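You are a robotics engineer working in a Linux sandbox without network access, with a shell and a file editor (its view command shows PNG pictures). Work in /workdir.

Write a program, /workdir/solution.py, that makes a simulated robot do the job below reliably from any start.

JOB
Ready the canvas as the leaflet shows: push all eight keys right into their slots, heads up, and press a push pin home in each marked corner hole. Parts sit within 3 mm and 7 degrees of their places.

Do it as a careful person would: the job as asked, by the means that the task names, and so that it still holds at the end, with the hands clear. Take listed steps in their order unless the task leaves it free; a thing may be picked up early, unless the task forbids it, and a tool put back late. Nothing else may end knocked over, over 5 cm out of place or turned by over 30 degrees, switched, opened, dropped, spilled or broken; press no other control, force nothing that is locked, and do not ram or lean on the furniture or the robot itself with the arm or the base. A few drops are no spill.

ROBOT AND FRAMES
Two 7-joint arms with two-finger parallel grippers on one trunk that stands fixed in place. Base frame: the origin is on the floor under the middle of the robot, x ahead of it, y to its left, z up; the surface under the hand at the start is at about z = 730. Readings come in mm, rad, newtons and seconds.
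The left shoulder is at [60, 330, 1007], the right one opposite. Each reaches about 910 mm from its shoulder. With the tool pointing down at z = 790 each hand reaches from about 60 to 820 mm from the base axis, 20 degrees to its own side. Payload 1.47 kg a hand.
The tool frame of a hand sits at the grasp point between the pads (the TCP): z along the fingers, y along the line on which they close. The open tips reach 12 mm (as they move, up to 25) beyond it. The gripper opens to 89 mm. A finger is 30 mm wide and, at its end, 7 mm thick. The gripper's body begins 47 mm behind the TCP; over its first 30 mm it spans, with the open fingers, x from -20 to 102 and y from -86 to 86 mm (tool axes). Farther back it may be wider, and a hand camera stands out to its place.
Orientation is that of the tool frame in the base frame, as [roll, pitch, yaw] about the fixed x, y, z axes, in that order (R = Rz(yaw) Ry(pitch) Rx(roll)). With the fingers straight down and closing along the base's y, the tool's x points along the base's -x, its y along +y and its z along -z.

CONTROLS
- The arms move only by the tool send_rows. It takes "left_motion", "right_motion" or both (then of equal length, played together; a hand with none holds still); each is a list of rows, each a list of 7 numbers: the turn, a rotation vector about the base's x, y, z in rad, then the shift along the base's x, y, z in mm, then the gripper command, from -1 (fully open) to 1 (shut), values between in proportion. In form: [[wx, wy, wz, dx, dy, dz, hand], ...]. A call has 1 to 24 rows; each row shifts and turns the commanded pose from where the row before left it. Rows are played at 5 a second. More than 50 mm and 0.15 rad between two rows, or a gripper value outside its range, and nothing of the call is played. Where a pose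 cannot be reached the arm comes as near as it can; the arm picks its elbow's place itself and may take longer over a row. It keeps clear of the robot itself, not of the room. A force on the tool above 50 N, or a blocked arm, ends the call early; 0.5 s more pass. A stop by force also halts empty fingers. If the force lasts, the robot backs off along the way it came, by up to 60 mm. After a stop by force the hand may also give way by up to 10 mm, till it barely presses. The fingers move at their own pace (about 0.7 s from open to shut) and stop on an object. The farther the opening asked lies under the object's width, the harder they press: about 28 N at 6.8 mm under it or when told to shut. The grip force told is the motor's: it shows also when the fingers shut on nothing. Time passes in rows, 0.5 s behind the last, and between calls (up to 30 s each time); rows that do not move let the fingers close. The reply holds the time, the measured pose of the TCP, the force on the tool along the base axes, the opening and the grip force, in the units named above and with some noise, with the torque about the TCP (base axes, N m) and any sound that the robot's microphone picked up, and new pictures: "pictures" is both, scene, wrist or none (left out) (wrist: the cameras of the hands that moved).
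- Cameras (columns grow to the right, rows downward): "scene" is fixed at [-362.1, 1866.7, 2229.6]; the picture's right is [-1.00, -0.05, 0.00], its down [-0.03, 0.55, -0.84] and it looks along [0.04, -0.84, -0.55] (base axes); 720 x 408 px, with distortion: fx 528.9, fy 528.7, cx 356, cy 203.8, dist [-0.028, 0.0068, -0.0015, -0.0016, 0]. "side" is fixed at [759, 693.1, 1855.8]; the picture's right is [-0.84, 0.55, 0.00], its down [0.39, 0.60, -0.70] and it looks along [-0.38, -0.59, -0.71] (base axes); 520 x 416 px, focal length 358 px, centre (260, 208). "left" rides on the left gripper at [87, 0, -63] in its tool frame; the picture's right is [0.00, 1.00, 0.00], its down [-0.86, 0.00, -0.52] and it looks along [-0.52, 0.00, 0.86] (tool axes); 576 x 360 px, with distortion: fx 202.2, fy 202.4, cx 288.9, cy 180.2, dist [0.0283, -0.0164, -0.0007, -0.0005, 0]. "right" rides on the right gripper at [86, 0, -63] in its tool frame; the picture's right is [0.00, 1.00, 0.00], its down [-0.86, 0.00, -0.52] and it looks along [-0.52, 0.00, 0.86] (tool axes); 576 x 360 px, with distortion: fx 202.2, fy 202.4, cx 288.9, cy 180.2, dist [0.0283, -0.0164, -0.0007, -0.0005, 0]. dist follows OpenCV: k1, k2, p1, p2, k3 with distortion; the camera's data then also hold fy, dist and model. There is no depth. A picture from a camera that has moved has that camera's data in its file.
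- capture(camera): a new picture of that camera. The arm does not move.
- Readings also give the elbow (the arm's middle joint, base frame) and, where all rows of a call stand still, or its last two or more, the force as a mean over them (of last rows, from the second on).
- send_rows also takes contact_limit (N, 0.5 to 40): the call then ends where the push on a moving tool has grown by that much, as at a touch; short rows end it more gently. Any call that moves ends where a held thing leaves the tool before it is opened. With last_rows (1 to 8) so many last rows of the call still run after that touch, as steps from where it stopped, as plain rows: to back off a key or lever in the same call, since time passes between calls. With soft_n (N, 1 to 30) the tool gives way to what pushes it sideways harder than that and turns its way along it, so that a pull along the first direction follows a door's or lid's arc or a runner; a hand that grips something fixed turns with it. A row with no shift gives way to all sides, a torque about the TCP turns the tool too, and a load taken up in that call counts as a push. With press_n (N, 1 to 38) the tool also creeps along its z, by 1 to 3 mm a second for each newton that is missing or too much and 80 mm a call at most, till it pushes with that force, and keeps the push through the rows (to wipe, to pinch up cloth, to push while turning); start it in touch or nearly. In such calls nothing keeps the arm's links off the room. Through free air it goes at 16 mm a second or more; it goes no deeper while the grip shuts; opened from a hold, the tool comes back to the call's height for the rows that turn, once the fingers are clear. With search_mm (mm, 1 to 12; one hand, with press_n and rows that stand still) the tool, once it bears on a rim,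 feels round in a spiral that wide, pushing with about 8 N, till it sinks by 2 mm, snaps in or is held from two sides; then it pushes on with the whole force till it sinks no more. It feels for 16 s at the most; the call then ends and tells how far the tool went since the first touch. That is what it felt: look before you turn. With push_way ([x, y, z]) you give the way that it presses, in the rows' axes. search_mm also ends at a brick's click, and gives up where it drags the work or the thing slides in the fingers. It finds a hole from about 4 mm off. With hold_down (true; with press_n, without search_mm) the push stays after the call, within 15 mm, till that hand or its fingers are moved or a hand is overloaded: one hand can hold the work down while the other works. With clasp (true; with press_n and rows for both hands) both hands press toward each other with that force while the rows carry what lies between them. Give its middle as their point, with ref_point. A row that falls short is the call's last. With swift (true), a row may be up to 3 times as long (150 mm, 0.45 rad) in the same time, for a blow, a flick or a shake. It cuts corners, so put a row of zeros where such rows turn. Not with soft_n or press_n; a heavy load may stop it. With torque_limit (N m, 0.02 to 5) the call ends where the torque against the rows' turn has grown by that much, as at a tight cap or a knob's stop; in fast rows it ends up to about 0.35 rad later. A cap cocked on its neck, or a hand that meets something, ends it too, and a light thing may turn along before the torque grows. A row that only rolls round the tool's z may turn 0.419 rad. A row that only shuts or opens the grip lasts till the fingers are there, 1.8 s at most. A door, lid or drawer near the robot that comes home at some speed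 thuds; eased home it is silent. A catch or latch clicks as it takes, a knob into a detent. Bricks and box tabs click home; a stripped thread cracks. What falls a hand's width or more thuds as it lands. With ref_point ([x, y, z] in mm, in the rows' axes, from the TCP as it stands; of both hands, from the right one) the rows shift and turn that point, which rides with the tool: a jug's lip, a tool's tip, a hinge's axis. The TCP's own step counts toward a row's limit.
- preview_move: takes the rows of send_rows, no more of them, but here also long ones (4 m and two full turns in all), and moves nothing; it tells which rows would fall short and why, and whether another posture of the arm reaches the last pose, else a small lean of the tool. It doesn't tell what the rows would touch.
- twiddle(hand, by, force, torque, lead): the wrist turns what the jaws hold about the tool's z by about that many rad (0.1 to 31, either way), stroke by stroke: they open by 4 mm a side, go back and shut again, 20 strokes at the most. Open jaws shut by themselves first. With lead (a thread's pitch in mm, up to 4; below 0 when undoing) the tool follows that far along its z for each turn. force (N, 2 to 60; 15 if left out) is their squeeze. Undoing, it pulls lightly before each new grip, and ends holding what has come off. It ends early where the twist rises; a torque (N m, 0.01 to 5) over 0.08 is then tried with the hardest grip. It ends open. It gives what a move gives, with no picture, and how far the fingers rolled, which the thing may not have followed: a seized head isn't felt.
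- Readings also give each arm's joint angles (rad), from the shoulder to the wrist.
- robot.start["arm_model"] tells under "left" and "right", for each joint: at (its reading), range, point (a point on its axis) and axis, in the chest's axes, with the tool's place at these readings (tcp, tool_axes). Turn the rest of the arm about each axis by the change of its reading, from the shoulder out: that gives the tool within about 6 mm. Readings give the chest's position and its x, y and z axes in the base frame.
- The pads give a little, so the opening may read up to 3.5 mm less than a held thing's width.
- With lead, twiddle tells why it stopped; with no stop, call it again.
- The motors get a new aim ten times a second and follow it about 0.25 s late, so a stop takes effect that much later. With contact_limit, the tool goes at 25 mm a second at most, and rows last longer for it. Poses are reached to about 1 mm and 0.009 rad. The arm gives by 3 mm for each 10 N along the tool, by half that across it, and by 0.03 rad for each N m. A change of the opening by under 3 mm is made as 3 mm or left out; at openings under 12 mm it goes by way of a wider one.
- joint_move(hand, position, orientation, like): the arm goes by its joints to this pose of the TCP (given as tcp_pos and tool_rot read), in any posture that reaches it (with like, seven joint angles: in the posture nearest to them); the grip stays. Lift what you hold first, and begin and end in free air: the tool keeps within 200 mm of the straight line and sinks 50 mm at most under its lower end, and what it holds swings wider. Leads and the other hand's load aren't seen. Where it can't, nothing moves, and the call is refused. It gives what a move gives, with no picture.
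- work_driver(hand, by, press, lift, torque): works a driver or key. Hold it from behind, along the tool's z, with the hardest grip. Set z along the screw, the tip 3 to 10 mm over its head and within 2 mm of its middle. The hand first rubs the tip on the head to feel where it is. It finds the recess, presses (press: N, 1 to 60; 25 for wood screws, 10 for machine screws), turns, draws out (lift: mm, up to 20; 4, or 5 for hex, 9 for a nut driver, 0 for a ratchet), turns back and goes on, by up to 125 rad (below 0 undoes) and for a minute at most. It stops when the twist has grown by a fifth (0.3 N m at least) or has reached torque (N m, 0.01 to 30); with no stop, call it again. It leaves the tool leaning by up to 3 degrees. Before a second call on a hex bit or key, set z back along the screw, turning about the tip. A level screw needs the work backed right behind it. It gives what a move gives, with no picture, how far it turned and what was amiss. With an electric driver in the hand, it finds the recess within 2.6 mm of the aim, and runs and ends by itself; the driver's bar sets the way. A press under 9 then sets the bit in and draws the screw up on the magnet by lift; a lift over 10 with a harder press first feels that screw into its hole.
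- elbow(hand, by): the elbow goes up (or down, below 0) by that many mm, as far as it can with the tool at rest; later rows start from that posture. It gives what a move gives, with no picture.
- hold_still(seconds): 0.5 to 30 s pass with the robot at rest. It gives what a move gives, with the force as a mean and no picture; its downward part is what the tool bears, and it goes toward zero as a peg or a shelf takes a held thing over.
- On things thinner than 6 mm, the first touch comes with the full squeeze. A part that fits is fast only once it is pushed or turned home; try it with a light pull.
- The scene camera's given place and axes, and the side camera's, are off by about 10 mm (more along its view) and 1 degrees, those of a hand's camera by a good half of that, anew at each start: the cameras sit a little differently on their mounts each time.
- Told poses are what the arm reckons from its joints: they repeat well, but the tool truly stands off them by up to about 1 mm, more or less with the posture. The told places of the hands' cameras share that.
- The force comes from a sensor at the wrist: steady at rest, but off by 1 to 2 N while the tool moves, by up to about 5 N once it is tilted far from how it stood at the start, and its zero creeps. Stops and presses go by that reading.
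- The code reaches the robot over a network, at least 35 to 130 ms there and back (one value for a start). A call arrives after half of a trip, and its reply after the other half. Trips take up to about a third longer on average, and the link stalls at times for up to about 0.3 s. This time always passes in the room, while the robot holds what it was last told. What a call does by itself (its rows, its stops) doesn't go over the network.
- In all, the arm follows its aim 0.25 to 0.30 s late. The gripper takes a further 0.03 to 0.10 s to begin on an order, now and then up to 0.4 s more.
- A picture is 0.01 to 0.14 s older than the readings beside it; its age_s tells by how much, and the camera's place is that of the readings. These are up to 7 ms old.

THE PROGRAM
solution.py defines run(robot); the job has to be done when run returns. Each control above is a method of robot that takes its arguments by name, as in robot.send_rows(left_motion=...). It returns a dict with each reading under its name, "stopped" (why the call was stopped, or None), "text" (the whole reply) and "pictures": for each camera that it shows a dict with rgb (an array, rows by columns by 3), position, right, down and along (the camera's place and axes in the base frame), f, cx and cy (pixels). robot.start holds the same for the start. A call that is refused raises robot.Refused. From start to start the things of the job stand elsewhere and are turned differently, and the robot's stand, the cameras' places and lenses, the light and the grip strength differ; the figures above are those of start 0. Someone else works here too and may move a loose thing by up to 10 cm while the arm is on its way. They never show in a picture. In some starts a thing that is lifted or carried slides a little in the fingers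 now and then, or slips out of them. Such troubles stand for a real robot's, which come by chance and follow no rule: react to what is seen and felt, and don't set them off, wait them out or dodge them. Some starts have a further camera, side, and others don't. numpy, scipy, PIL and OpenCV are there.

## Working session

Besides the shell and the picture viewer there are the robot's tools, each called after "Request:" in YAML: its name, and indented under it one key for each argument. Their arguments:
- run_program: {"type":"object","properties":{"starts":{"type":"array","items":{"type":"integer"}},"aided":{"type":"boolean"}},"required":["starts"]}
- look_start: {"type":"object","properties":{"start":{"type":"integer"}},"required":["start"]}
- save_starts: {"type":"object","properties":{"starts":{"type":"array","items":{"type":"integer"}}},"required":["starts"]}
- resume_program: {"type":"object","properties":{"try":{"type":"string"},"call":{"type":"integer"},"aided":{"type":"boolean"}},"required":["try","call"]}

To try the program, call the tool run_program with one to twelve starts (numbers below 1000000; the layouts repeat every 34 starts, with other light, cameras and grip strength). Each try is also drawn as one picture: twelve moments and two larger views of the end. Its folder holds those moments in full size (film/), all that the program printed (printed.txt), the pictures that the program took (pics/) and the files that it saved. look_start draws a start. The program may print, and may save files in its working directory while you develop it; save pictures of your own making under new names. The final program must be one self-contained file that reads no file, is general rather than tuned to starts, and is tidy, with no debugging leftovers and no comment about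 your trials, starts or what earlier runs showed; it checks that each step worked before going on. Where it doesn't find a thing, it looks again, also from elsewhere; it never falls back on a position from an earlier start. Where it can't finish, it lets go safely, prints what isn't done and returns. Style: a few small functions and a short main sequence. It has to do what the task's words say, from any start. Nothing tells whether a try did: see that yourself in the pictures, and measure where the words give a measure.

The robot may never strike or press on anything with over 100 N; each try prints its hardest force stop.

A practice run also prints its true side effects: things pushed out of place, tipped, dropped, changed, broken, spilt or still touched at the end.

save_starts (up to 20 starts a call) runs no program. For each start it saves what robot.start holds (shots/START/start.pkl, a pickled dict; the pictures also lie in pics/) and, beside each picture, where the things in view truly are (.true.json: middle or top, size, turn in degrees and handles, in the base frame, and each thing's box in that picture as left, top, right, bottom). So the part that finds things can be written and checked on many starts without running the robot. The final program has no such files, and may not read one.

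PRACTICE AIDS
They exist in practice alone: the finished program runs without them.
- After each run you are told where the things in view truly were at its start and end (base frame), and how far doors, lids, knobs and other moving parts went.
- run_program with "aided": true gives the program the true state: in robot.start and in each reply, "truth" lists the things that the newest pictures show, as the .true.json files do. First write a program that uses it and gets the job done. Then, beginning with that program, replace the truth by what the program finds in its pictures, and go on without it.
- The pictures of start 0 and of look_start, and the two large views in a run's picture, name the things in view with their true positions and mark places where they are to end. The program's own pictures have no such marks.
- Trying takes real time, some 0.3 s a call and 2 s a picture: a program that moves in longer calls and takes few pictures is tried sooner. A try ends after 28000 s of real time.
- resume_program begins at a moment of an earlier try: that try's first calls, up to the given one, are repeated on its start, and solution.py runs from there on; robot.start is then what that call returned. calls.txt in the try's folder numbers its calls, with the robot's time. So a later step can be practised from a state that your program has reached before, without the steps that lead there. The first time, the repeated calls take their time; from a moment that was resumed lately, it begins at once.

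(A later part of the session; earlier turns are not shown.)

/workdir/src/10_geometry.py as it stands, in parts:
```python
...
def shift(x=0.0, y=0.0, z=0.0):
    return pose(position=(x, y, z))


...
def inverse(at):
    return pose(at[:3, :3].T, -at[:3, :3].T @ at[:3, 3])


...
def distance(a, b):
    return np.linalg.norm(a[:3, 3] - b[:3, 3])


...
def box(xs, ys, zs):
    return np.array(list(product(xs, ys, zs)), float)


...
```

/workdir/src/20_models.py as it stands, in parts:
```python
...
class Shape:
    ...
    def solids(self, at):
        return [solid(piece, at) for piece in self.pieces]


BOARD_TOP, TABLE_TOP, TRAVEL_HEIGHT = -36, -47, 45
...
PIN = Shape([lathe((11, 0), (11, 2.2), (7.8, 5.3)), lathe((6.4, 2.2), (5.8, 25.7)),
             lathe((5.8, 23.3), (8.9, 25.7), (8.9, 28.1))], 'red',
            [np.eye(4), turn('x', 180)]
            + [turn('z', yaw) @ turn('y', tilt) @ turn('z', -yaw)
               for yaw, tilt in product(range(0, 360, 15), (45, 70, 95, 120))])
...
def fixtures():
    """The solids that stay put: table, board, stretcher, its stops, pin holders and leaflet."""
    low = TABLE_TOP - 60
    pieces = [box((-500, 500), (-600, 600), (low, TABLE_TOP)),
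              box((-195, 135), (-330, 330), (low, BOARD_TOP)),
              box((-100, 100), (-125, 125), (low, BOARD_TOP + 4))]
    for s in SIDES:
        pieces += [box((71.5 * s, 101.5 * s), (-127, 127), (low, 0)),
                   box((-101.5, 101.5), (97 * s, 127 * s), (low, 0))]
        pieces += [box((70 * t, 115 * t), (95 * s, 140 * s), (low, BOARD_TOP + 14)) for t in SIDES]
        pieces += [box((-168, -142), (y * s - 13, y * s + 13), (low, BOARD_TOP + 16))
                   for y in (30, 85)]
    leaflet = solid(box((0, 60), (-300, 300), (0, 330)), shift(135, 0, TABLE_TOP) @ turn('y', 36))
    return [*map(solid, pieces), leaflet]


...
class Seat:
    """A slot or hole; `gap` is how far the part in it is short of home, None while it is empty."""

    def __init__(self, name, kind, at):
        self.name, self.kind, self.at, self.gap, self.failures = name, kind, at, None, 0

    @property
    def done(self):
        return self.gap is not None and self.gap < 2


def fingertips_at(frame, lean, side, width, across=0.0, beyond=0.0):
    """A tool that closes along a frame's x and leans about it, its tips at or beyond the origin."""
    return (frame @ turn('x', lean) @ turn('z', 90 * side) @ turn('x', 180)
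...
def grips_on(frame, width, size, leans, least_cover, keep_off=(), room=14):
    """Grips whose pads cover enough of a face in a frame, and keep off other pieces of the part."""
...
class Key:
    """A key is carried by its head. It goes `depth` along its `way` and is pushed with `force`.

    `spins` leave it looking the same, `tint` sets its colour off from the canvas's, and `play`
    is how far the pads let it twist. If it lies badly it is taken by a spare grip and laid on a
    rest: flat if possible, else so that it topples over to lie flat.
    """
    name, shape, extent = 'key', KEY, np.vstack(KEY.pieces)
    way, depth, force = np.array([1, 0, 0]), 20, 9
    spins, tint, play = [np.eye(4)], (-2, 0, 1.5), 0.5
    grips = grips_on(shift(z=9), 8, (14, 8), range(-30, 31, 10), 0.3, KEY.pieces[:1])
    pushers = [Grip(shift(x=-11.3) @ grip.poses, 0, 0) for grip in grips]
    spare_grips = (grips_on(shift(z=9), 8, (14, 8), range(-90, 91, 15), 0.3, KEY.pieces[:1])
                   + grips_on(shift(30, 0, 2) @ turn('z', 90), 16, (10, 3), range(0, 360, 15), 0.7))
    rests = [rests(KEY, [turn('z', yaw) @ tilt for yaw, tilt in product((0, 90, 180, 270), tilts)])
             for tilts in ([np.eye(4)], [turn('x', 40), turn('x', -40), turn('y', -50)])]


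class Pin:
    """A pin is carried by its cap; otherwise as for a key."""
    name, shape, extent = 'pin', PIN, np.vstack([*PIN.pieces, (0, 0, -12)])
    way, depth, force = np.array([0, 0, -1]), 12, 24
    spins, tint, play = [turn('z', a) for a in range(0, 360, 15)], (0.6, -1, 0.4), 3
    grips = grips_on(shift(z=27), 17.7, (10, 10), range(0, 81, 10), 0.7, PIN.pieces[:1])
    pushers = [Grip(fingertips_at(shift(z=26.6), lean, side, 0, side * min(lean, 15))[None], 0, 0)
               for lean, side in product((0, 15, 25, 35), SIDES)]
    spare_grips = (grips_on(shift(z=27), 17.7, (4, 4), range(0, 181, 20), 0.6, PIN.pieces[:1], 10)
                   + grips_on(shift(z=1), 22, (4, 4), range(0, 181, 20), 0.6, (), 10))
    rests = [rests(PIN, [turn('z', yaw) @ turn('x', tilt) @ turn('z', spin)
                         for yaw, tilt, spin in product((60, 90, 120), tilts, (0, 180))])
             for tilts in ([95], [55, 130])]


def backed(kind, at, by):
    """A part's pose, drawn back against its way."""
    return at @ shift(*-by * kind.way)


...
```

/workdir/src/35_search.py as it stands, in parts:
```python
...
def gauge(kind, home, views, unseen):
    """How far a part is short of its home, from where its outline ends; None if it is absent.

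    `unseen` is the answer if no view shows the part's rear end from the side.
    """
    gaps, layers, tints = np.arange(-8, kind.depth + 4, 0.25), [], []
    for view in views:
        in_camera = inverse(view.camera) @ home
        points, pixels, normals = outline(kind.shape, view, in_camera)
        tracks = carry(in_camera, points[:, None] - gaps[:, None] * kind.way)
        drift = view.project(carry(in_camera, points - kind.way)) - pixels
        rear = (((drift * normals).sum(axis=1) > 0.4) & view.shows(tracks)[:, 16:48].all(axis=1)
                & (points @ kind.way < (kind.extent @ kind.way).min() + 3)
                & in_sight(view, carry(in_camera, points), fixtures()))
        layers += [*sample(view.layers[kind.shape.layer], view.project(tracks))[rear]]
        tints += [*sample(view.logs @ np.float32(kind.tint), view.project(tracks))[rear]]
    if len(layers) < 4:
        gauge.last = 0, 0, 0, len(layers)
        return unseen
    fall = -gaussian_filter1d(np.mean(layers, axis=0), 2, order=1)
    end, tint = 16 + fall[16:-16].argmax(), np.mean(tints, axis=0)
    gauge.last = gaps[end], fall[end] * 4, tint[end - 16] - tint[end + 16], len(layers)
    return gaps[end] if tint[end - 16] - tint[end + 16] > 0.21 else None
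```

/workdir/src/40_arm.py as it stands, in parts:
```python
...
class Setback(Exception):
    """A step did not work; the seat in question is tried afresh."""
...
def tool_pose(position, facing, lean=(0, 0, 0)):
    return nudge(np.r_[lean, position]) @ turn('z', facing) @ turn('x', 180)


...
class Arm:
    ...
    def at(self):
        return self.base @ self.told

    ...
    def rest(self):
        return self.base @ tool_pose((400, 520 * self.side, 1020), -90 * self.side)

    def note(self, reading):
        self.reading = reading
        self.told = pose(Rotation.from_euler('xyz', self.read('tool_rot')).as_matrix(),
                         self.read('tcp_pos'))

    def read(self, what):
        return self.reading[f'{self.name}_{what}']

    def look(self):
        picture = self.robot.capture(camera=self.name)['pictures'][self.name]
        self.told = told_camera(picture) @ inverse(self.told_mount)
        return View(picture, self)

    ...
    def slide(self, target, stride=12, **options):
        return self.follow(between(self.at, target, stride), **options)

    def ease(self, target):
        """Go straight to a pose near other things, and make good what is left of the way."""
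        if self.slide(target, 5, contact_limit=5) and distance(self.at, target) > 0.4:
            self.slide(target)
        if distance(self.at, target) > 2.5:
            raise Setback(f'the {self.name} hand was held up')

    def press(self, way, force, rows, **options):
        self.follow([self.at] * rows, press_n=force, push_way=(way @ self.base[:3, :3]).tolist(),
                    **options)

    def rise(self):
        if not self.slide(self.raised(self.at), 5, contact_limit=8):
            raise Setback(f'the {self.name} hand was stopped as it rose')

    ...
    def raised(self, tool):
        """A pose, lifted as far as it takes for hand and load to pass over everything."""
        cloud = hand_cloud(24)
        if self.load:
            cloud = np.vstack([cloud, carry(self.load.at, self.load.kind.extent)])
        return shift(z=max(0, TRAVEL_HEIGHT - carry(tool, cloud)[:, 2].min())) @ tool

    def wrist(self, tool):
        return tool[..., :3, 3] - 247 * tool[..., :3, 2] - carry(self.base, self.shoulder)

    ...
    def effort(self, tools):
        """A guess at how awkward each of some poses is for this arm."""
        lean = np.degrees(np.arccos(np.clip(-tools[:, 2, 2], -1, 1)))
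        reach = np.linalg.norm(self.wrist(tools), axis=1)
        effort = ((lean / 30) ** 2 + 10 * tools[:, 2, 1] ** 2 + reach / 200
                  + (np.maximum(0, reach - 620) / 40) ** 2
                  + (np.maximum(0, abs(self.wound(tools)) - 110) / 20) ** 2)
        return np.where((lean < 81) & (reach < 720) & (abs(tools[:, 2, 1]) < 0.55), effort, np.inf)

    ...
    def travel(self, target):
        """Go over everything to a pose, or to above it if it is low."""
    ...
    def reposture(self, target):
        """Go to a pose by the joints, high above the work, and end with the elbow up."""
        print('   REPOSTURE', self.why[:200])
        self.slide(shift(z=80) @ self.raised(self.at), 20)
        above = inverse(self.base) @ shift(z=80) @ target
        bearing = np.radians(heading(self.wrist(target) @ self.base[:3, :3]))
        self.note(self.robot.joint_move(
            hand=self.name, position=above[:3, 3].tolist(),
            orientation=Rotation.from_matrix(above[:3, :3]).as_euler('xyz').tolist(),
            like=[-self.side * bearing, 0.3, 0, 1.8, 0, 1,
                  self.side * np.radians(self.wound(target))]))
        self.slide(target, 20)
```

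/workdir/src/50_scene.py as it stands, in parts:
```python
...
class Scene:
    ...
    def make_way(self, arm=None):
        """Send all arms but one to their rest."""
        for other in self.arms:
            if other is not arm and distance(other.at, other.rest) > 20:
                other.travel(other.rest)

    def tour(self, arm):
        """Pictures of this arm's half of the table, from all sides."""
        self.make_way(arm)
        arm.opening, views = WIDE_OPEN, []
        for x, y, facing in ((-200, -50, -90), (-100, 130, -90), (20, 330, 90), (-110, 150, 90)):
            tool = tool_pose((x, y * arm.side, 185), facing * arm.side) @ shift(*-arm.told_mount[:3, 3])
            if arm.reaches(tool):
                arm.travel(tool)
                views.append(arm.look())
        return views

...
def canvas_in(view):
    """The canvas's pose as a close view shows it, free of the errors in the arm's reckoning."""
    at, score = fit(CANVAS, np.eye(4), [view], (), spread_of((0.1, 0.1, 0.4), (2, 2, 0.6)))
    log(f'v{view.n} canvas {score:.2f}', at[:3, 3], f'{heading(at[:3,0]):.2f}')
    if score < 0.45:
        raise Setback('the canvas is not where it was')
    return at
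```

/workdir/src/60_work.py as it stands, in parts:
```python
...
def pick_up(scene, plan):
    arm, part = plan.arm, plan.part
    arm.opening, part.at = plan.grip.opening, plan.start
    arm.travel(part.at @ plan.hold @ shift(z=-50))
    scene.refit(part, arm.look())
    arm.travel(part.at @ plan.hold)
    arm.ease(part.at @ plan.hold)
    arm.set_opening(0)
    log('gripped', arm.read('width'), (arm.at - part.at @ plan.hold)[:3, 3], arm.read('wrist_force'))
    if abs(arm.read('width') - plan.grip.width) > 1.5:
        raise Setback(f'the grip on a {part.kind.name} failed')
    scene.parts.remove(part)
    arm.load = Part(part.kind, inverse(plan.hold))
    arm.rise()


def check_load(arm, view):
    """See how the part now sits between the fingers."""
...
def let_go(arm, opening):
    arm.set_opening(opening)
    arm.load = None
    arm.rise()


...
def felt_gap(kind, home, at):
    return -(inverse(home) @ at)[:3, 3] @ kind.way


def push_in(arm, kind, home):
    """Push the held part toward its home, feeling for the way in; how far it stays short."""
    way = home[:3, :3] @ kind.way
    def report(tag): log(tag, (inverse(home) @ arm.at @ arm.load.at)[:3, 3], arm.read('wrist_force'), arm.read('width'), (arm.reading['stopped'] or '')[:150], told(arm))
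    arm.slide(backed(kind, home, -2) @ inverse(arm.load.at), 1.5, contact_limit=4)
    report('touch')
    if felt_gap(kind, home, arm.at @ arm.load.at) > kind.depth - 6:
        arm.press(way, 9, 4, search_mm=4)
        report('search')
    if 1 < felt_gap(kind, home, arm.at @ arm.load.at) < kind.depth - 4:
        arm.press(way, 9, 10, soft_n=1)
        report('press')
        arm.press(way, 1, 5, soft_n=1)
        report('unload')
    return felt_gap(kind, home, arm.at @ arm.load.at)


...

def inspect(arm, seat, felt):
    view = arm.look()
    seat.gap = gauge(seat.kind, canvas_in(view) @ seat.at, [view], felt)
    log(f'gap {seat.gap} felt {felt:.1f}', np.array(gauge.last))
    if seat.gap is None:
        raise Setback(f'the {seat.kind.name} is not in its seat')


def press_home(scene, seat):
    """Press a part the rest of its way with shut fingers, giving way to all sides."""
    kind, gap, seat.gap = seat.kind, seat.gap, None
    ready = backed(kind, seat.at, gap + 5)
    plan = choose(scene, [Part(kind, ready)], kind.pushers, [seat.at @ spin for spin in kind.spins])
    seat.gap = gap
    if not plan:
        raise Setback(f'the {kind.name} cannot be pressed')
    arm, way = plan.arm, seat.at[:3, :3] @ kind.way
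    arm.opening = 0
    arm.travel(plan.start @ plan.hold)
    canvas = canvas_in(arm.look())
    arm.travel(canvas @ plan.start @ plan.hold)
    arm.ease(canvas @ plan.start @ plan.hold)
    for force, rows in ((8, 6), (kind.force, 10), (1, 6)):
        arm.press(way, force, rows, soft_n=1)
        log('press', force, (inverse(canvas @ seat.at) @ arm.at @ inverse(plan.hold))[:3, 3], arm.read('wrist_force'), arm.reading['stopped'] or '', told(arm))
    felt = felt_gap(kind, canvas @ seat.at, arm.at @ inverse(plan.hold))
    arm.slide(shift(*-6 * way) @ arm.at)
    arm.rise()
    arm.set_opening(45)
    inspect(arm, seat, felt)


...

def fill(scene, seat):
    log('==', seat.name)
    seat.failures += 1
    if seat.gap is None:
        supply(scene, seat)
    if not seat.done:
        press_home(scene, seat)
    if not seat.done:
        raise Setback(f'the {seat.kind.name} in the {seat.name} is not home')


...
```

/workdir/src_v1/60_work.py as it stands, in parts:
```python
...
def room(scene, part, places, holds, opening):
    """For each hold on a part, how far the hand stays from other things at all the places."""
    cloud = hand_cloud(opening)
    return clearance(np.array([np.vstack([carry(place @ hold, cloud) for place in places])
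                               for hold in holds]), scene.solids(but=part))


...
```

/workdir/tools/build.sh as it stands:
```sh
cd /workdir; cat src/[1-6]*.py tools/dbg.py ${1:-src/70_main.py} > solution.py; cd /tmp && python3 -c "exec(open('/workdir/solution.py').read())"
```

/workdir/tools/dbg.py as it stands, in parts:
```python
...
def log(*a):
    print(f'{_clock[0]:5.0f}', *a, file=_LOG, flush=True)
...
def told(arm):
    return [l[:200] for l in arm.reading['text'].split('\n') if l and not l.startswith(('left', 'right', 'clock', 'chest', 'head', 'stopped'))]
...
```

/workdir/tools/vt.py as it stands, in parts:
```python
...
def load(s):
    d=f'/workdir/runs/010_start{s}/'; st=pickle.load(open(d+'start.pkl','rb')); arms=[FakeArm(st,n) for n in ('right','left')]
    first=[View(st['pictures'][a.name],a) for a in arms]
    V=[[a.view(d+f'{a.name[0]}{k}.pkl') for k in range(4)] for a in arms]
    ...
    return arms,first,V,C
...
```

View /workdir/view/a.png

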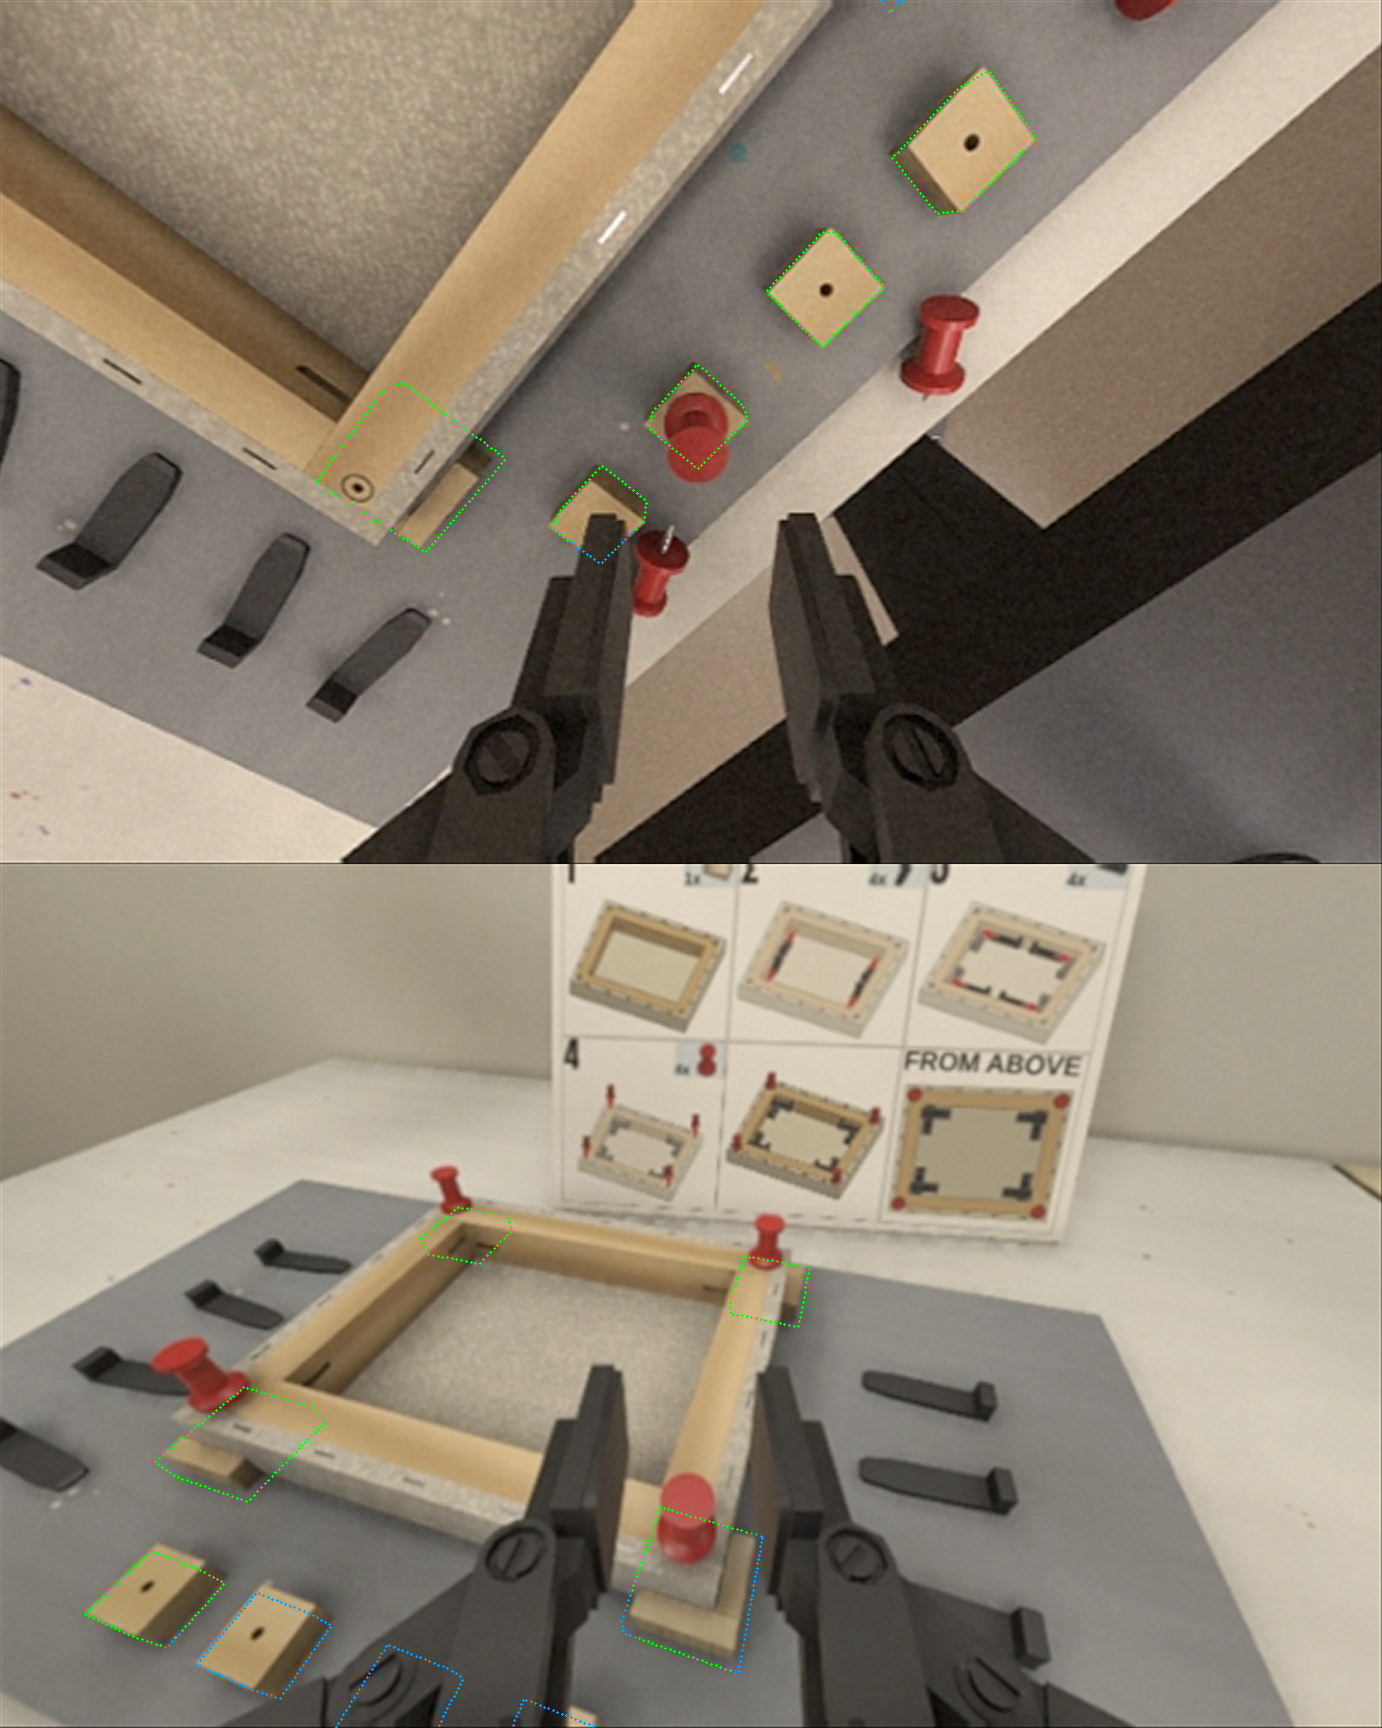

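```bash
cd /workdir; python3 - <<'E'
import re
def sub(f,a,b):
    s=open(f).read(); assert s.count(a)==1,(f,a,s.count(a)); open(f,'w').write(s.replace(a,b))
m='src/20_models.py'
sub(m,"box((70 * t, 115 * t), (95 * s, 140 * s), (low, BOARD_TOP + 14))","box((73 * t, 114 * t), (98 * s, 139 * s), (low, BOARD_TOP + 13))")
sub(m,"box((-168, -142), (y * s - 13, y * s + 13), (low, BOARD_TOP + 16))","box((-167.5, -142.5), (y * s - 12.5, y * s + 12.5), (low, BOARD_TOP + 16))")
sub(m,'''    """A key is carried by its head. It goes `depth` along its `way` and is pushed with `force`.

    `spins` leave''','''    """A key is carried by its head. It goes `depth` along its `way` and is pushed with `force`.

    The last `tight` mm of that take more than a grip can give.
    `spins` leave''')
sub(m,"way, depth, force = np.array([1, 0, 0]), 20, 9","way, depth, tight, force = np.array([1, 0, 0]), 20, 0, 9")
sub(m,"way, depth, force = np.array([0, 0, -1]), 12, 24","way, depth, tight, force = np.array([0, 0, -1]), 12, 5, 32")
sub(m,"shift(z=26.6)","shift(z=27.8)")
sub(m,'''range(0, 181, 20), 0.6, (), 10))''','''range(0, 181, 20), 0.6, (), 10)
                   + grips_on(shift(z=-8), 2.8, (2, 6), range(50, 131, 20), 0.6, PIN.pieces[:1], 10))''')
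sub('src/35_search.py',"> 0.4) & view","> 0.3) & view")
a='src/40_arm.py'
sub(a,'''        reach = np.linalg.norm(self.wrist(tools), axis=1)
        effort = ((lean / 30) ** 2 + 10 * tools[:, 2, 1] ** 2 + reach / 200
''','''        wrist = self.wrist(tools)
        reach = np.linalg.norm(wrist, axis=1)
        outward = (tools[:, :2, 2] * wrist[:, :2]).sum(axis=1) / np.hypot(*wrist.T[:2])
        effort = ((lean / 30) ** 2 + 10 * tools[:, 2, 1] ** 2 + reach / 200
                  + (np.maximum(0, outward - 0.35) / 0.2) ** 2
''')
sub(a,'''    def note(self, reading):''','''    @property
    def flipped(self):
        """Whether the wrist has turned over, which costs much of the arm's reach."""
        angles = self.read('joint angles')
        return abs(angles[4]) > 2.2 or angles[5] < 0

    def note(self, reading):''')
sub(a,'''        print('   REPOSTURE', self.why[:200])
        self.slide(shift(z=80) @ self.raised(self.at), 20)
''','''        log('   REPOSTURE', self.read('joint angles'), self.why[:200])
        self.slide(shift(x=-max(0, self.at[0, 3]), z=120) @ self.raised(self.at), 20)
''')
sub(a,"        self.slide(target, 20)\n","        self.slide(target, 20)\n        log('   now', self.read('joint angles'))\n")
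s='src/50_scene.py'
sub(s,'''        """Send all arms but one to their rest."""
        for other in self.arms:
            if other is not arm and distance(other.at, other.rest) > 20:
                other.travel(other.rest)
''','''        """Send all arms but one to their rest, and that one too if it has to be set right."""
        for other in sorted(self.arms, key=lambda each: each is arm):
            if other.flipped and not other.load:
                other.reposture(other.rest)
            elif other is not arm and distance(other.at, other.rest) > 20:
                other.travel(other.rest)
''')
sub(s,'''        """Pictures of this arm's half of the table, from all sides."""''','''        """Pictures of this arm's half of the table, from all sides; when in doubt, from new places."""''')
sub(s,'''            tool = tool_pose((x, y * arm.side, 185), facing * arm.side) @ shift(*-arm.told_mount[:3, 3])
''','''            dx, dy, swing = self.dice.uniform(-15, 15, 3) * min(self.doubt, 3)
            camera = tool_pose((x + dx, y * arm.side + dy, 185), facing * arm.side + swing / 2)
            tool = camera @ shift(*-arm.told_mount[:3, 3])
''')
w='src/60_work.py'
sub(w,"> 1.5:\n        raise Setback(f'the grip","> min(1.5, plan.grip.width / 2):\n        raise Setback(f'the grip")
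t=open(w).read()
i,j=t.index('def push_in'),t.index('def inspect')
t=t[:i]+'''def push_in(arm, kind, aim):
    """Push the held part in; how far it stays short, or None if it met the rim and came back."""
    way, hold = aim[:3, :3] @ kind.way, inverse(arm.load.at)
    def report(tag): log(tag, (inverse(aim) @ arm.at @ arm.load.at)[:3, 3], arm.read('wrist_force'), arm.read('width'), 'STOP' if arm.reading['stopped'] else '', told(arm) or '', arm.read('joint angles') if tag == 'touch' else '')
    arm.ease(backed(kind, aim, kind.depth + 4) @ hold)
    arm.slide(backed(kind, aim, -2) @ hold, 1.5, contact_limit=5)
    report('touch')
    if 1 < felt_gap(kind, aim, arm.at @ arm.load.at) < kind.depth - 1.5:
        arm.press(way, 9, 10, soft_n=1)
        report('press')
        arm.press(way, 1, 5, soft_n=1)
        report('unload')
    gap = felt_gap(kind, aim, arm.at @ arm.load.at)
    if gap < kind.depth - 3:
        return gap
    arm.slide(shift(*(gap - kind.depth - 4) * way) @ arm.at, 3, contact_limit=12)


def insert(scene, plan, seat):
    """Bring the held part before its seat as a close view shows the two, and feel its way in."""
    arm, kind, lead = plan.arm, seat.kind, seat.kind.depth + 4
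    for radius in (1.5, 2.5, 3.5):
        arm.travel(backed(kind, plan.goal, lead) @ inverse(arm.load.at))
        view = arm.look()
        home = canvas_in(view) @ plan.goal
        check_load(arm, view)
        hold, places = inverse(arm.load.at), [backed(kind, plan.goal, by) for by in (lead, 2)]
        if room(scene.solids(), places, [hold], plan.grip.opening)[0] < 0.5:
            raise Setback(f'the {kind.name} has slipped too far')
        arm.travel(backed(kind, home, lead) @ hold)
        for u, v in [(0, 0)] + [(np.cos(a), np.sin(a)) for a in np.radians([90, 270, 30, 210, 150, 330])]:
            aside = radius * (u * np.roll(kind.way, 1) + v * np.roll(kind.way, 2))
            gap = push_in(arm, kind, home @ shift(*aside))
            if gap is not None:
                let_go(arm, plan.grip.opening)
                return inspect(arm, seat, max(gap, kind.tight))
        arm.rise()
    raise Setback(f'the {kind.name} does not go in')


'''+t[j:]
open(w,'w').write(t)
sub(w,"((8, 6), (kind.force, 10), (1, 6)):\n        arm.press(way, force, rows, soft_n=1)","((8, 6), (kind.force, 12)):\n        arm.press(way, force, rows, soft_n=2)")
sub(w,"    arm.slide(shift(*-6 * way) @ arm.at)\n","    arm.slide(shift(*-(5 + kind.force / 3) * way) @ arm.at, 4)\n    log('back', (inverse(canvas @ seat.at) @ arm.at @ inverse(plan.hold))[:3, 3], arm.read('wrist_force'), told(arm))\n")
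sub('src/70_main.py',"                fill(scene, seat)","                fill(scene, seat)")
E
bash tools/build.sh; python3 tools/t_plan.py 2 22 18 30 13 2>&1 | grep -v "PLAN \(left\|right\) key" | cut -c1-170
```

```text
[14, 68, 18, 42] 1484 [73, 73, 75, 75, 72, 61, 52, 50, 47, 12, 34, 51, 63, 51, 35, 16]
== layout 2 [630. -30. 777.]
    0 PLAN left pin 17.7 [-159.   32.   21.] lean 20@149 camz 0.3 w 8 r 444 -> [ 82. 113.  41.] lean 20@165 camz 0.3 w 7 r 614
    0 PLAN left pin 17.7 [-156.  -28.   21.] lean 10@132 camz 0.2 w -4 r 527 -> [-89. 113.  42.] lean 10@150 camz 0.2 w -3 r 501
    0 PLAN right pin 17.7 [-187. -160.   -6.] lean 28@-20 camz -0.5 w -38 r 502 -> [  77. -128.   37.] lean 40@-120 camz 0.6 w 57 r 568
  RESTAGE pin [(array([-141.,  108.,  -25.]), array([ 0.77, -0.63, -0.04]))]
    0 PLAN left pin 2.8 [-156.  119.   -8.] lean 4@-97 camz -0.0 w -7 r 486 -> [-106.  226.   -7.] lean 5@30 camz -0.1 w 44 r 498
    0 PLAN left pin 17.7 [-62. 251.  -6.] lean 25@30 camz -0.4 w 35 r 601 -> [-108. -112.   30.] lean 70@180 camz 0.9 w 64 r 537
  1.4s
== layout 22 [630.  21. 778.]
    0 PLAN left pin 17.7 [-159.  -27.   20.] lean 19@144 camz 0.3 w 3 r 450 -> [ 82. 113.  41.] lean 20@165 camz 0.3 w 2 r 598
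    0 PLAN left pin 17.7 [-217.   31.  -18.] lean 59@-169 camz 0.9 w 71 r 369 -> [-91. 130.  35.] lean 50@105 camz -0.8 w 105 r 431
  RESTAGE pin [(array([-173.,  131.,  -25.]), array([ 0.71,  0.7 , -0.09])), (array([-182.,  -70.,  -25.]), array([ 0.72,  0.69, -0.05]))]
    0 PLAN left pin 22 [-168.  135.   -9.] lean 6@-101 camz 0.1 w 71 r 444 -> [-84. 235.  -8.] lean 5@180 camz 0.1 w 9 r 470
    0 PLAN left pin 17.7 [-58. 235.  -6.] lean 25@0 camz -0.4 w 7 r 621 -> [ 81. -92.  30.] lean 70@105 camz 0.9 w -58 r 627
  RESTAGE pin [(array([-182.,  -70.,  -25.]), array([ 0.72,  0.69, -0.05]))]
    0 PLAN right pin 2.8 [-200.  -86.   -7.] lean 18@-147 camz 0.3 w 9 r 380 -> [-113. -235.   -6.] lean 15@180 camz 0.3 w -16 r 410
    0 PLAN right pin 17.7 [ -58. -235.   -6.] lean 25@0 camz -0.4 w -10 r 628 -> [-107. -107.   30.] lean 70@165 camz 0.9 w -67 r 403
  4.4s
== layout 18 [681. -30. 776.]
    0 PLAN left pin 17.7 [-159.  -81.   20.] lean 20@132 camz 0.3 w -4 r 555 -> [ 82. 113.  41.] lean 20@165 camz 0.3 w 5 r 661
    0 PLAN left pin 17.7 [-195.   49.   -6.] lean 18@18 camz -0.3 w 52 r 575 -> [-106.  107.   34.] lean 50@-165 camz 0.8 w 57 r 450
  RESTAGE pin [(array([-194.,  -34.,  -26.]), array([-0.63, -0.58, -0.51])), (array([-227.,  108.,  -36.]), array([ 0.84,  0.54, -0.05]))]
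    0 PLAN left pin 22 [-226.  109.  -20.] lean 7@-151 camz 0.1 w 69 r 454 -> [-88. 235.  -9.] lean 5@180 camz 0.1 w 14 r 526
    0 PLAN left pin 17.7 [-58. 235.  -8.] lean 15@0 camz -0.3 w 11 r 639 -> [  67. -112.   30.] lean 80@180 camz 1.0 w 47 r 667
  RESTAGE pin [(array([-194.,  -34.,  -26.]), array([-0.63, -0.58, -0.51]))]
    0 PLAN left pin 22 [-199.  -39.   -8.] lean 1@-160 camz -0.0 w -94 r 578 -> [-91. 236.  -6.] lean 25@150 camz 0.4 w -21 r 445
    0 PLAN left pin 17.7 [-64. 220.  -8.] lean 15@-30 camz -0.3 w -14 r 636 -> [-105. -117.   28.] lean 80@-165 camz 1.0 w 77 r 629
  3.2s
== layout 30 [480.  20. 776.]
    0 PLAN left pin 17.7 [-177. -120.   -8.] lean 15@53 camz -0.3 w 106 r 471 -> [ 76. 129.  29.] lean 80@120 camz 1.0 w -65 r 408
  RESTAGE pin [(array([-190.,  135.,  -25.]), array([-0.76, -0.4 , -0.51])), (array([-186.,   39.,  -24.]), array([ 0.39,  0.91, -0.11])), (array([-222.,  -31.,  -37.]), 
    0 PLAN left pin 2.8 [-179.  141.    1.] lean 11@-138 camz -0.2 w -106 r 288 -> [-113.  235.   -7.] lean 15@180 camz 0.3 w 17 r 254
    0 PLAN left pin 17.7 [-58. 235.  -6.] lean 25@0 camz -0.4 w 9 r 473 -> [-108.  112.   30.] lean 70@180 camz 0.9 w 68 r 243
  RESTAGE pin [(array([-186.,   39.,  -24.]), array([ 0.39,  0.91, -0.11])), (array([-222.,  -31.,  -37.]), array([ 0.46, -0.89, -0.03]))]
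    0 PLAN left pin 2.8 [-193.   24.   -7.] lean 8@102 camz -0.1 w 116 r 336 -> [-104.  227.   -8.] lean 5@30 camz -0.1 w 42 r 342
    0 PLAN left pin 17.7 [-62. 251.  -6.] lean 25@30 camz -0.4 w 31 r 448 -> [  66. -117.   30.] lean 70@-165 camz 0.9 w 77 r 565
  RESTAGE pin [(array([-222.,  -31.,  -37.]), array([ 0.46, -0.89, -0.03]))]
    0 PLAN left pin 22 [-226.  -22.  -19.] lean 8@115 camz 0.1 w -3 r 350 -> [-99. 235.  -7.] lean 5@180 camz 0.1 w 14 r 309
    0 PLAN left pin 17.7 [-58. 235.  -6.] lean 25@0 camz -0.4 w 9 r 473 -> [-108. -112.   30.] lean 70@180 camz 0.9 w 79 r 445
  10.7s
== layout 13 [480. 121. 777.]
    0 PLAN left pin 17.7 [-157.   31.   21.] lean 10@153 camz 0.2 w 6 r 278 -> [ 84. 113.  42.] lean 10@165 camz 0.2 w -5 r 474
    0 PLAN left pin 17.7 [-156.  -29.   21.] lean 10@138 camz 0.2 w 3 r 316 -> [-89. 113.  42.] lean 10@165 camz 0.2 w 1 r 307
    0 PLAN left pin 17.7 [-225.  148.  -18.] lean 14@112 camz -0.2 w 94 r 173 -> [  67. -117.   31.] lean 80@-165 camz 1.0 w 72 r 489
  RESTAGE pin [(array([-213.,  -81.,  -19.]), array([-0.01,  0.  , -1.  ]))]
    0 PLAN right pin 22 [-230.  -87.  -11.] lean 40@-160 camz -0.6 w 117 r 317 -> [ -97. -235.   -6.] lean 45@180 camz 0.7 w -56 r 269
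    0 PLAN right pin 17.7 [ -58. -235.   -6.] lean 25@0 camz -0.4 w -25 r 513 -> [ -86. -133.   30.] lean 70@-90 camz 0.9 w 75 r 362
  1.7s
```

Request:
run_program:
  starts: [70,90,81,132]

```text
start 70: the program ran to its end; ended at 811 s after 562 calls; force stops 0; side effects: none; picture: runs/014_start70/film.png
truly, at the start (base frame, mm): canvas key middle [501.0, 183.0, 748.0], turned -94.0 degrees; canvas key middle [470.0, -254.0, 748.0], turned -175.0 degrees; canvas key middle [554.0, 183.0, 748.0], turned -85.0 degrees; canvas key middle [554.0, -243.0, 748.0], turned 88.0 degrees; canvas key middle [611.0, 183.0, 748.0], turned -94.0 degrees; canvas key middle [611.0, -243.0, 748.0], turned 93.0 degrees; canvas key middle [664.0, 183.0, 748.0], turned -85.0 degrees; canvas key middle [664.0, -243.0, 748.0], turned 88.0 degrees; push pin middle [496.0, 73.0, 752.0], turned -82.0 degrees; push pin middle [475.0, 0.0, 764.0], turned -90.0 degrees; push pin middle [475.0, -60.0, 764.0], turned -90.0 degrees; push pin middle [425.0, -182.0, 743.0], turned 146.0 degrees; deep canvas middle [630.0, -30.0, 759.0], turned -90.0 degrees; canvas parts board middle [600.0, -30.0, 743.0], turned -90.0 degrees
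truly, at the end (base frame, mm): canvas key middle [689.0, 54.0, 763.0], turned 0.0 degrees; canvas key middle [689.0, -114.0, 763.0], turned 0.0 degrees; canvas key middle [572.0, 55.0, 763.0], turned 180.0 degrees; canvas key middle [572.0, -113.0, 763.0], turned 180.0 degrees; canvas key middle [688.0, -114.0, 769.0], turned -89.0 degrees; canvas key middle [572.0, 54.0, 769.0], turned 90.0 degrees; canvas key middle [571.0, -114.0, 769.0], turned -89.0 degrees; canvas key middle [688.0, 54.0, 769.0], turned 90.0 degrees; push pin middle [495.0, 74.0, 751.0], turned -105.0 degrees; push pin middle [544.0, 82.0, 785.0], turned -118.0 degrees; push pin middle [717.0, 82.0, 785.0], turned -44.0 degrees; push pin middle [716.0, -142.0, 785.0], turned -126.0 degrees
Looking again: the key is not in its seat.
Looking again: the key is not in its seat.
Looking again: the key is not in its seat.
Looking again: the canvas is not where it was.
Looking again: the grip on a pin failed.
Not done: the pin in the near right hole.

start 90: the program ran to its end; ended at 789 s after 560 calls; force stops 0; side effects: none; picture: runs/014_start90/film.png
truly, at the start (base frame, mm): canvas key middle [429.0, 239.0, 748.0], turned -173.0 degrees; canvas key middle [501.0, -193.0, 748.0], turned 93.0 degrees; canvas key middle [554.0, 233.0, 748.0], turned -85.0 degrees; canvas key middle [554.0, -193.0, 748.0], turned 88.0 degrees; canvas key middle [611.0, 233.0, 748.0], turned -94.0 degrees; canvas key middle [611.0, -193.0, 748.0], turned 93.0 degrees; canvas key middle [664.0, 233.0, 748.0], turned -85.0 degrees; canvas key middle [664.0, -193.0, 748.0], turned 88.0 degrees; push pin middle [462.0, 157.0, 751.0], turned 113.0 degrees; push pin middle [444.0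, 55.0, 750.0], turned 173.0 degrees; push pin middle [475.0, -10.0, 764.0], turned -90.0 degrees; push pin middle [454.0, -45.0, 751.0], turned -24.0 degrees; deep canvas middle [630.0, 20.0, 759.0], turned -90.0 degrees; canvas parts board middle [600.0, 20.0, 743.0], turned -90.0 degrees
truly, at the end (base frame, mm): canvas key middle [688.0, 103.0, 763.0], turned 0.0 degrees; canvas key middle [688.0, -65.0, 763.0], turned 1.0 degrees; canvas key middle [571.0, 103.0, 763.0], turned 179.0 degrees; canvas key middle [572.0, -64.0, 763.0], turned -179.0 degrees; canvas key middle [571.0, -64.0, 769.0], turned -91.0 degrees; canvas key middle [689.0, 103.0, 769.0], turned 90.0 degrees; canvas key middle [687.0, -65.0, 769.0], turned -89.0 degrees; canvas key middle [572.0, 103.0, 769.0], turned 90.0 degrees; push pin middle [716.0, -93.0, 785.0], turned 93.0 degrees; push pin middle [543.0, 132.0, 785.0], turned 112.0 degrees; push pin middle [716.0, 131.0, 785.0], turned -49.0 degrees; push pin middle [543.0, -93.0, 785.0], turned 171.0 degrees; purple poured coaster middle [665.0, -705.0, 734.0], turned -86.0 degrees
Looking again: the key is not in its seat.
Looking again: the key is not in its seat.

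start 81: the program ran to its end; ended at 857 s after 645 calls; force stops 0; side effects: none; picture: runs/014_start81/film.png
truly, at the start (base frame, mm): canvas key middle [351.0, 333.0, 748.0], turned -94.0 degrees; canvas key middle [351.0, -93.0, 748.0], turned 93.0 degrees; canvas key middle [404.0, 333.0, 748.0], turned -85.0 degrees; canvas key middle [405.0, -93.0, 748.0], turned 88.0 degrees; canvas key middle [461.0, 333.0, 748.0], turned -94.0 degrees; canvas key middle [461.0, -93.0, 748.0], turned 93.0 degrees; canvas key middle [514.0, 333.0, 748.0], turned -85.0 degrees; canvas key middle [515.0, -93.0, 748.0], turned 88.0 degrees; push pin middle [257.0, 244.0, 740.0], turned 161.0 degrees; push pin middle [325.0, 150.0, 764.0], turned -90.0 degrees; push pin middle [325.0, 90.0, 764.0], turned -90.0 degrees; push pin middle [268.0, 40.0, 750.0], turned -168.0 degrees; deep canvas middle [480.0, 120.0, 759.0], turned -90.0 degrees; canvas parts board middle [450.0, 120.0, 743.0], turned -90.0 degrees; canvas leaflet middle [752.0, 75.0, 863.0], turned -87.0 degrees
truly, at the end (base frame, mm): canvas key middle [538.0, 203.0, 763.0], turned 0.0 degrees; canvas key middle [421.0, 36.0, 763.0], turned -180.0 degrees; canvas key middle [421.0, 203.0, 763.0], turned 180.0 degrees; canvas key middle [538.0, 35.0, 763.0], turned 0.0 degrees; canvas key middle [537.0, 35.0, 769.0], turned -90.0 degrees; canvas key middle [538.0, 203.0, 769.0], turned 89.0 degrees; canvas key middle [421.0, 35.0, 769.0], turned -90.0 degrees; canvas key middle [420.0, 203.0, 769.0], turned 90.0 degrees; push pin middle [566.0, 7.0, 785.0], turned 94.0 degrees; push pin middle [566.0, 231.0, 785.0], turned -69.0 degrees; push pin middle [393.0, 231.0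, 785.0], turned -64.0 degrees; push pin middle [393.0, 7.0, 785.0], turned -146.0 degrees; purple poured coaster middle [515.0, -605.0, 734.0], turned -86.0 degrees; yellow poured coaster middle [675.0, -615.0, 734.0], turned -97.0 degrees
Looking again: the pin does not go in.

start 132: the program ran to its end; ended at 845 s after 582 calls; force stops 0; side effects: none; picture: runs/014_start132/film.png
truly, at the start (base frame, mm): canvas key middle [314.0, 245.0, 748.0], turned 35.0 degrees; canvas key middle [351.0, -193.0, 748.0], turned 93.0 degrees; canvas key middle [404.0, 233.0, 748.0], turned -85.0 degrees; canvas key middle [405.0, -193.0, 748.0], turned 88.0 degrees; canvas key middle [461.0, 233.0, 748.0], turned -94.0 degrees; canvas key middle [461.0, -193.0, 748.0], turned 93.0 degrees; canvas key middle [552.0, 207.0, 748.0], turned -22.0 degrees; canvas key middle [515.0, -193.0, 748.0], turned 88.0 degrees; push pin middle [284.0, 152.0, 748.0], turned 155.0 degrees; push pin middle [297.0, 66.0, 751.0], turned 135.0 degrees; push pin middle [262.0, -18.0, 740.0], turned 26.0 degrees; push pin middle [290.0, -118.0, 751.0], turned 121.0 degrees; deep canvas middle [480.0, 20.0, 759.0], turned -90.0 degrees; canvas parts board middle [450.0, 20.0, 743.0], turned -90.0 degrees
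truly, at the end (base frame, mm): canvas key middle [539.0, 103.0, 763.0], turned 0.0 degrees; canvas key middle [538.0, -64.0, 763.0], turned 0.0 degrees; canvas key middle [422.0, 104.0, 763.0], turned 180.0 degrees; canvas key middle [422.0, -64.0, 763.0], turned 180.0 degrees; canvas key middle [539.0, -64.0, 769.0], turned -90.0 degrees; canvas key middle [539.0, 103.0, 769.0], turned 90.0 degrees; canvas key middle [422.0, 104.0, 769.0], turned 90.0 degrees; canvas key middle [421.0, -64.0, 769.0], turned -90.0 degrees; push pin middle [394.0, 132.0, 785.0], turned -147.0 degrees; push pin middle [566.0, -93.0, 785.0], turned 174.0 degrees; push pin middle [393.0, -92.0, 785.0], turned 99.0 degrees; push pin middle [567.0, 131.0, 785.0], turned 150.0 degrees; purple poured coaster middle [515.0, -705.0, 734.0], turned -86.0 degrees; yellow poured coaster middle [675.0, -715.0, 734.0], turned -97.0 degrees
Looking again: the key in the lower far right slot is not home.
```

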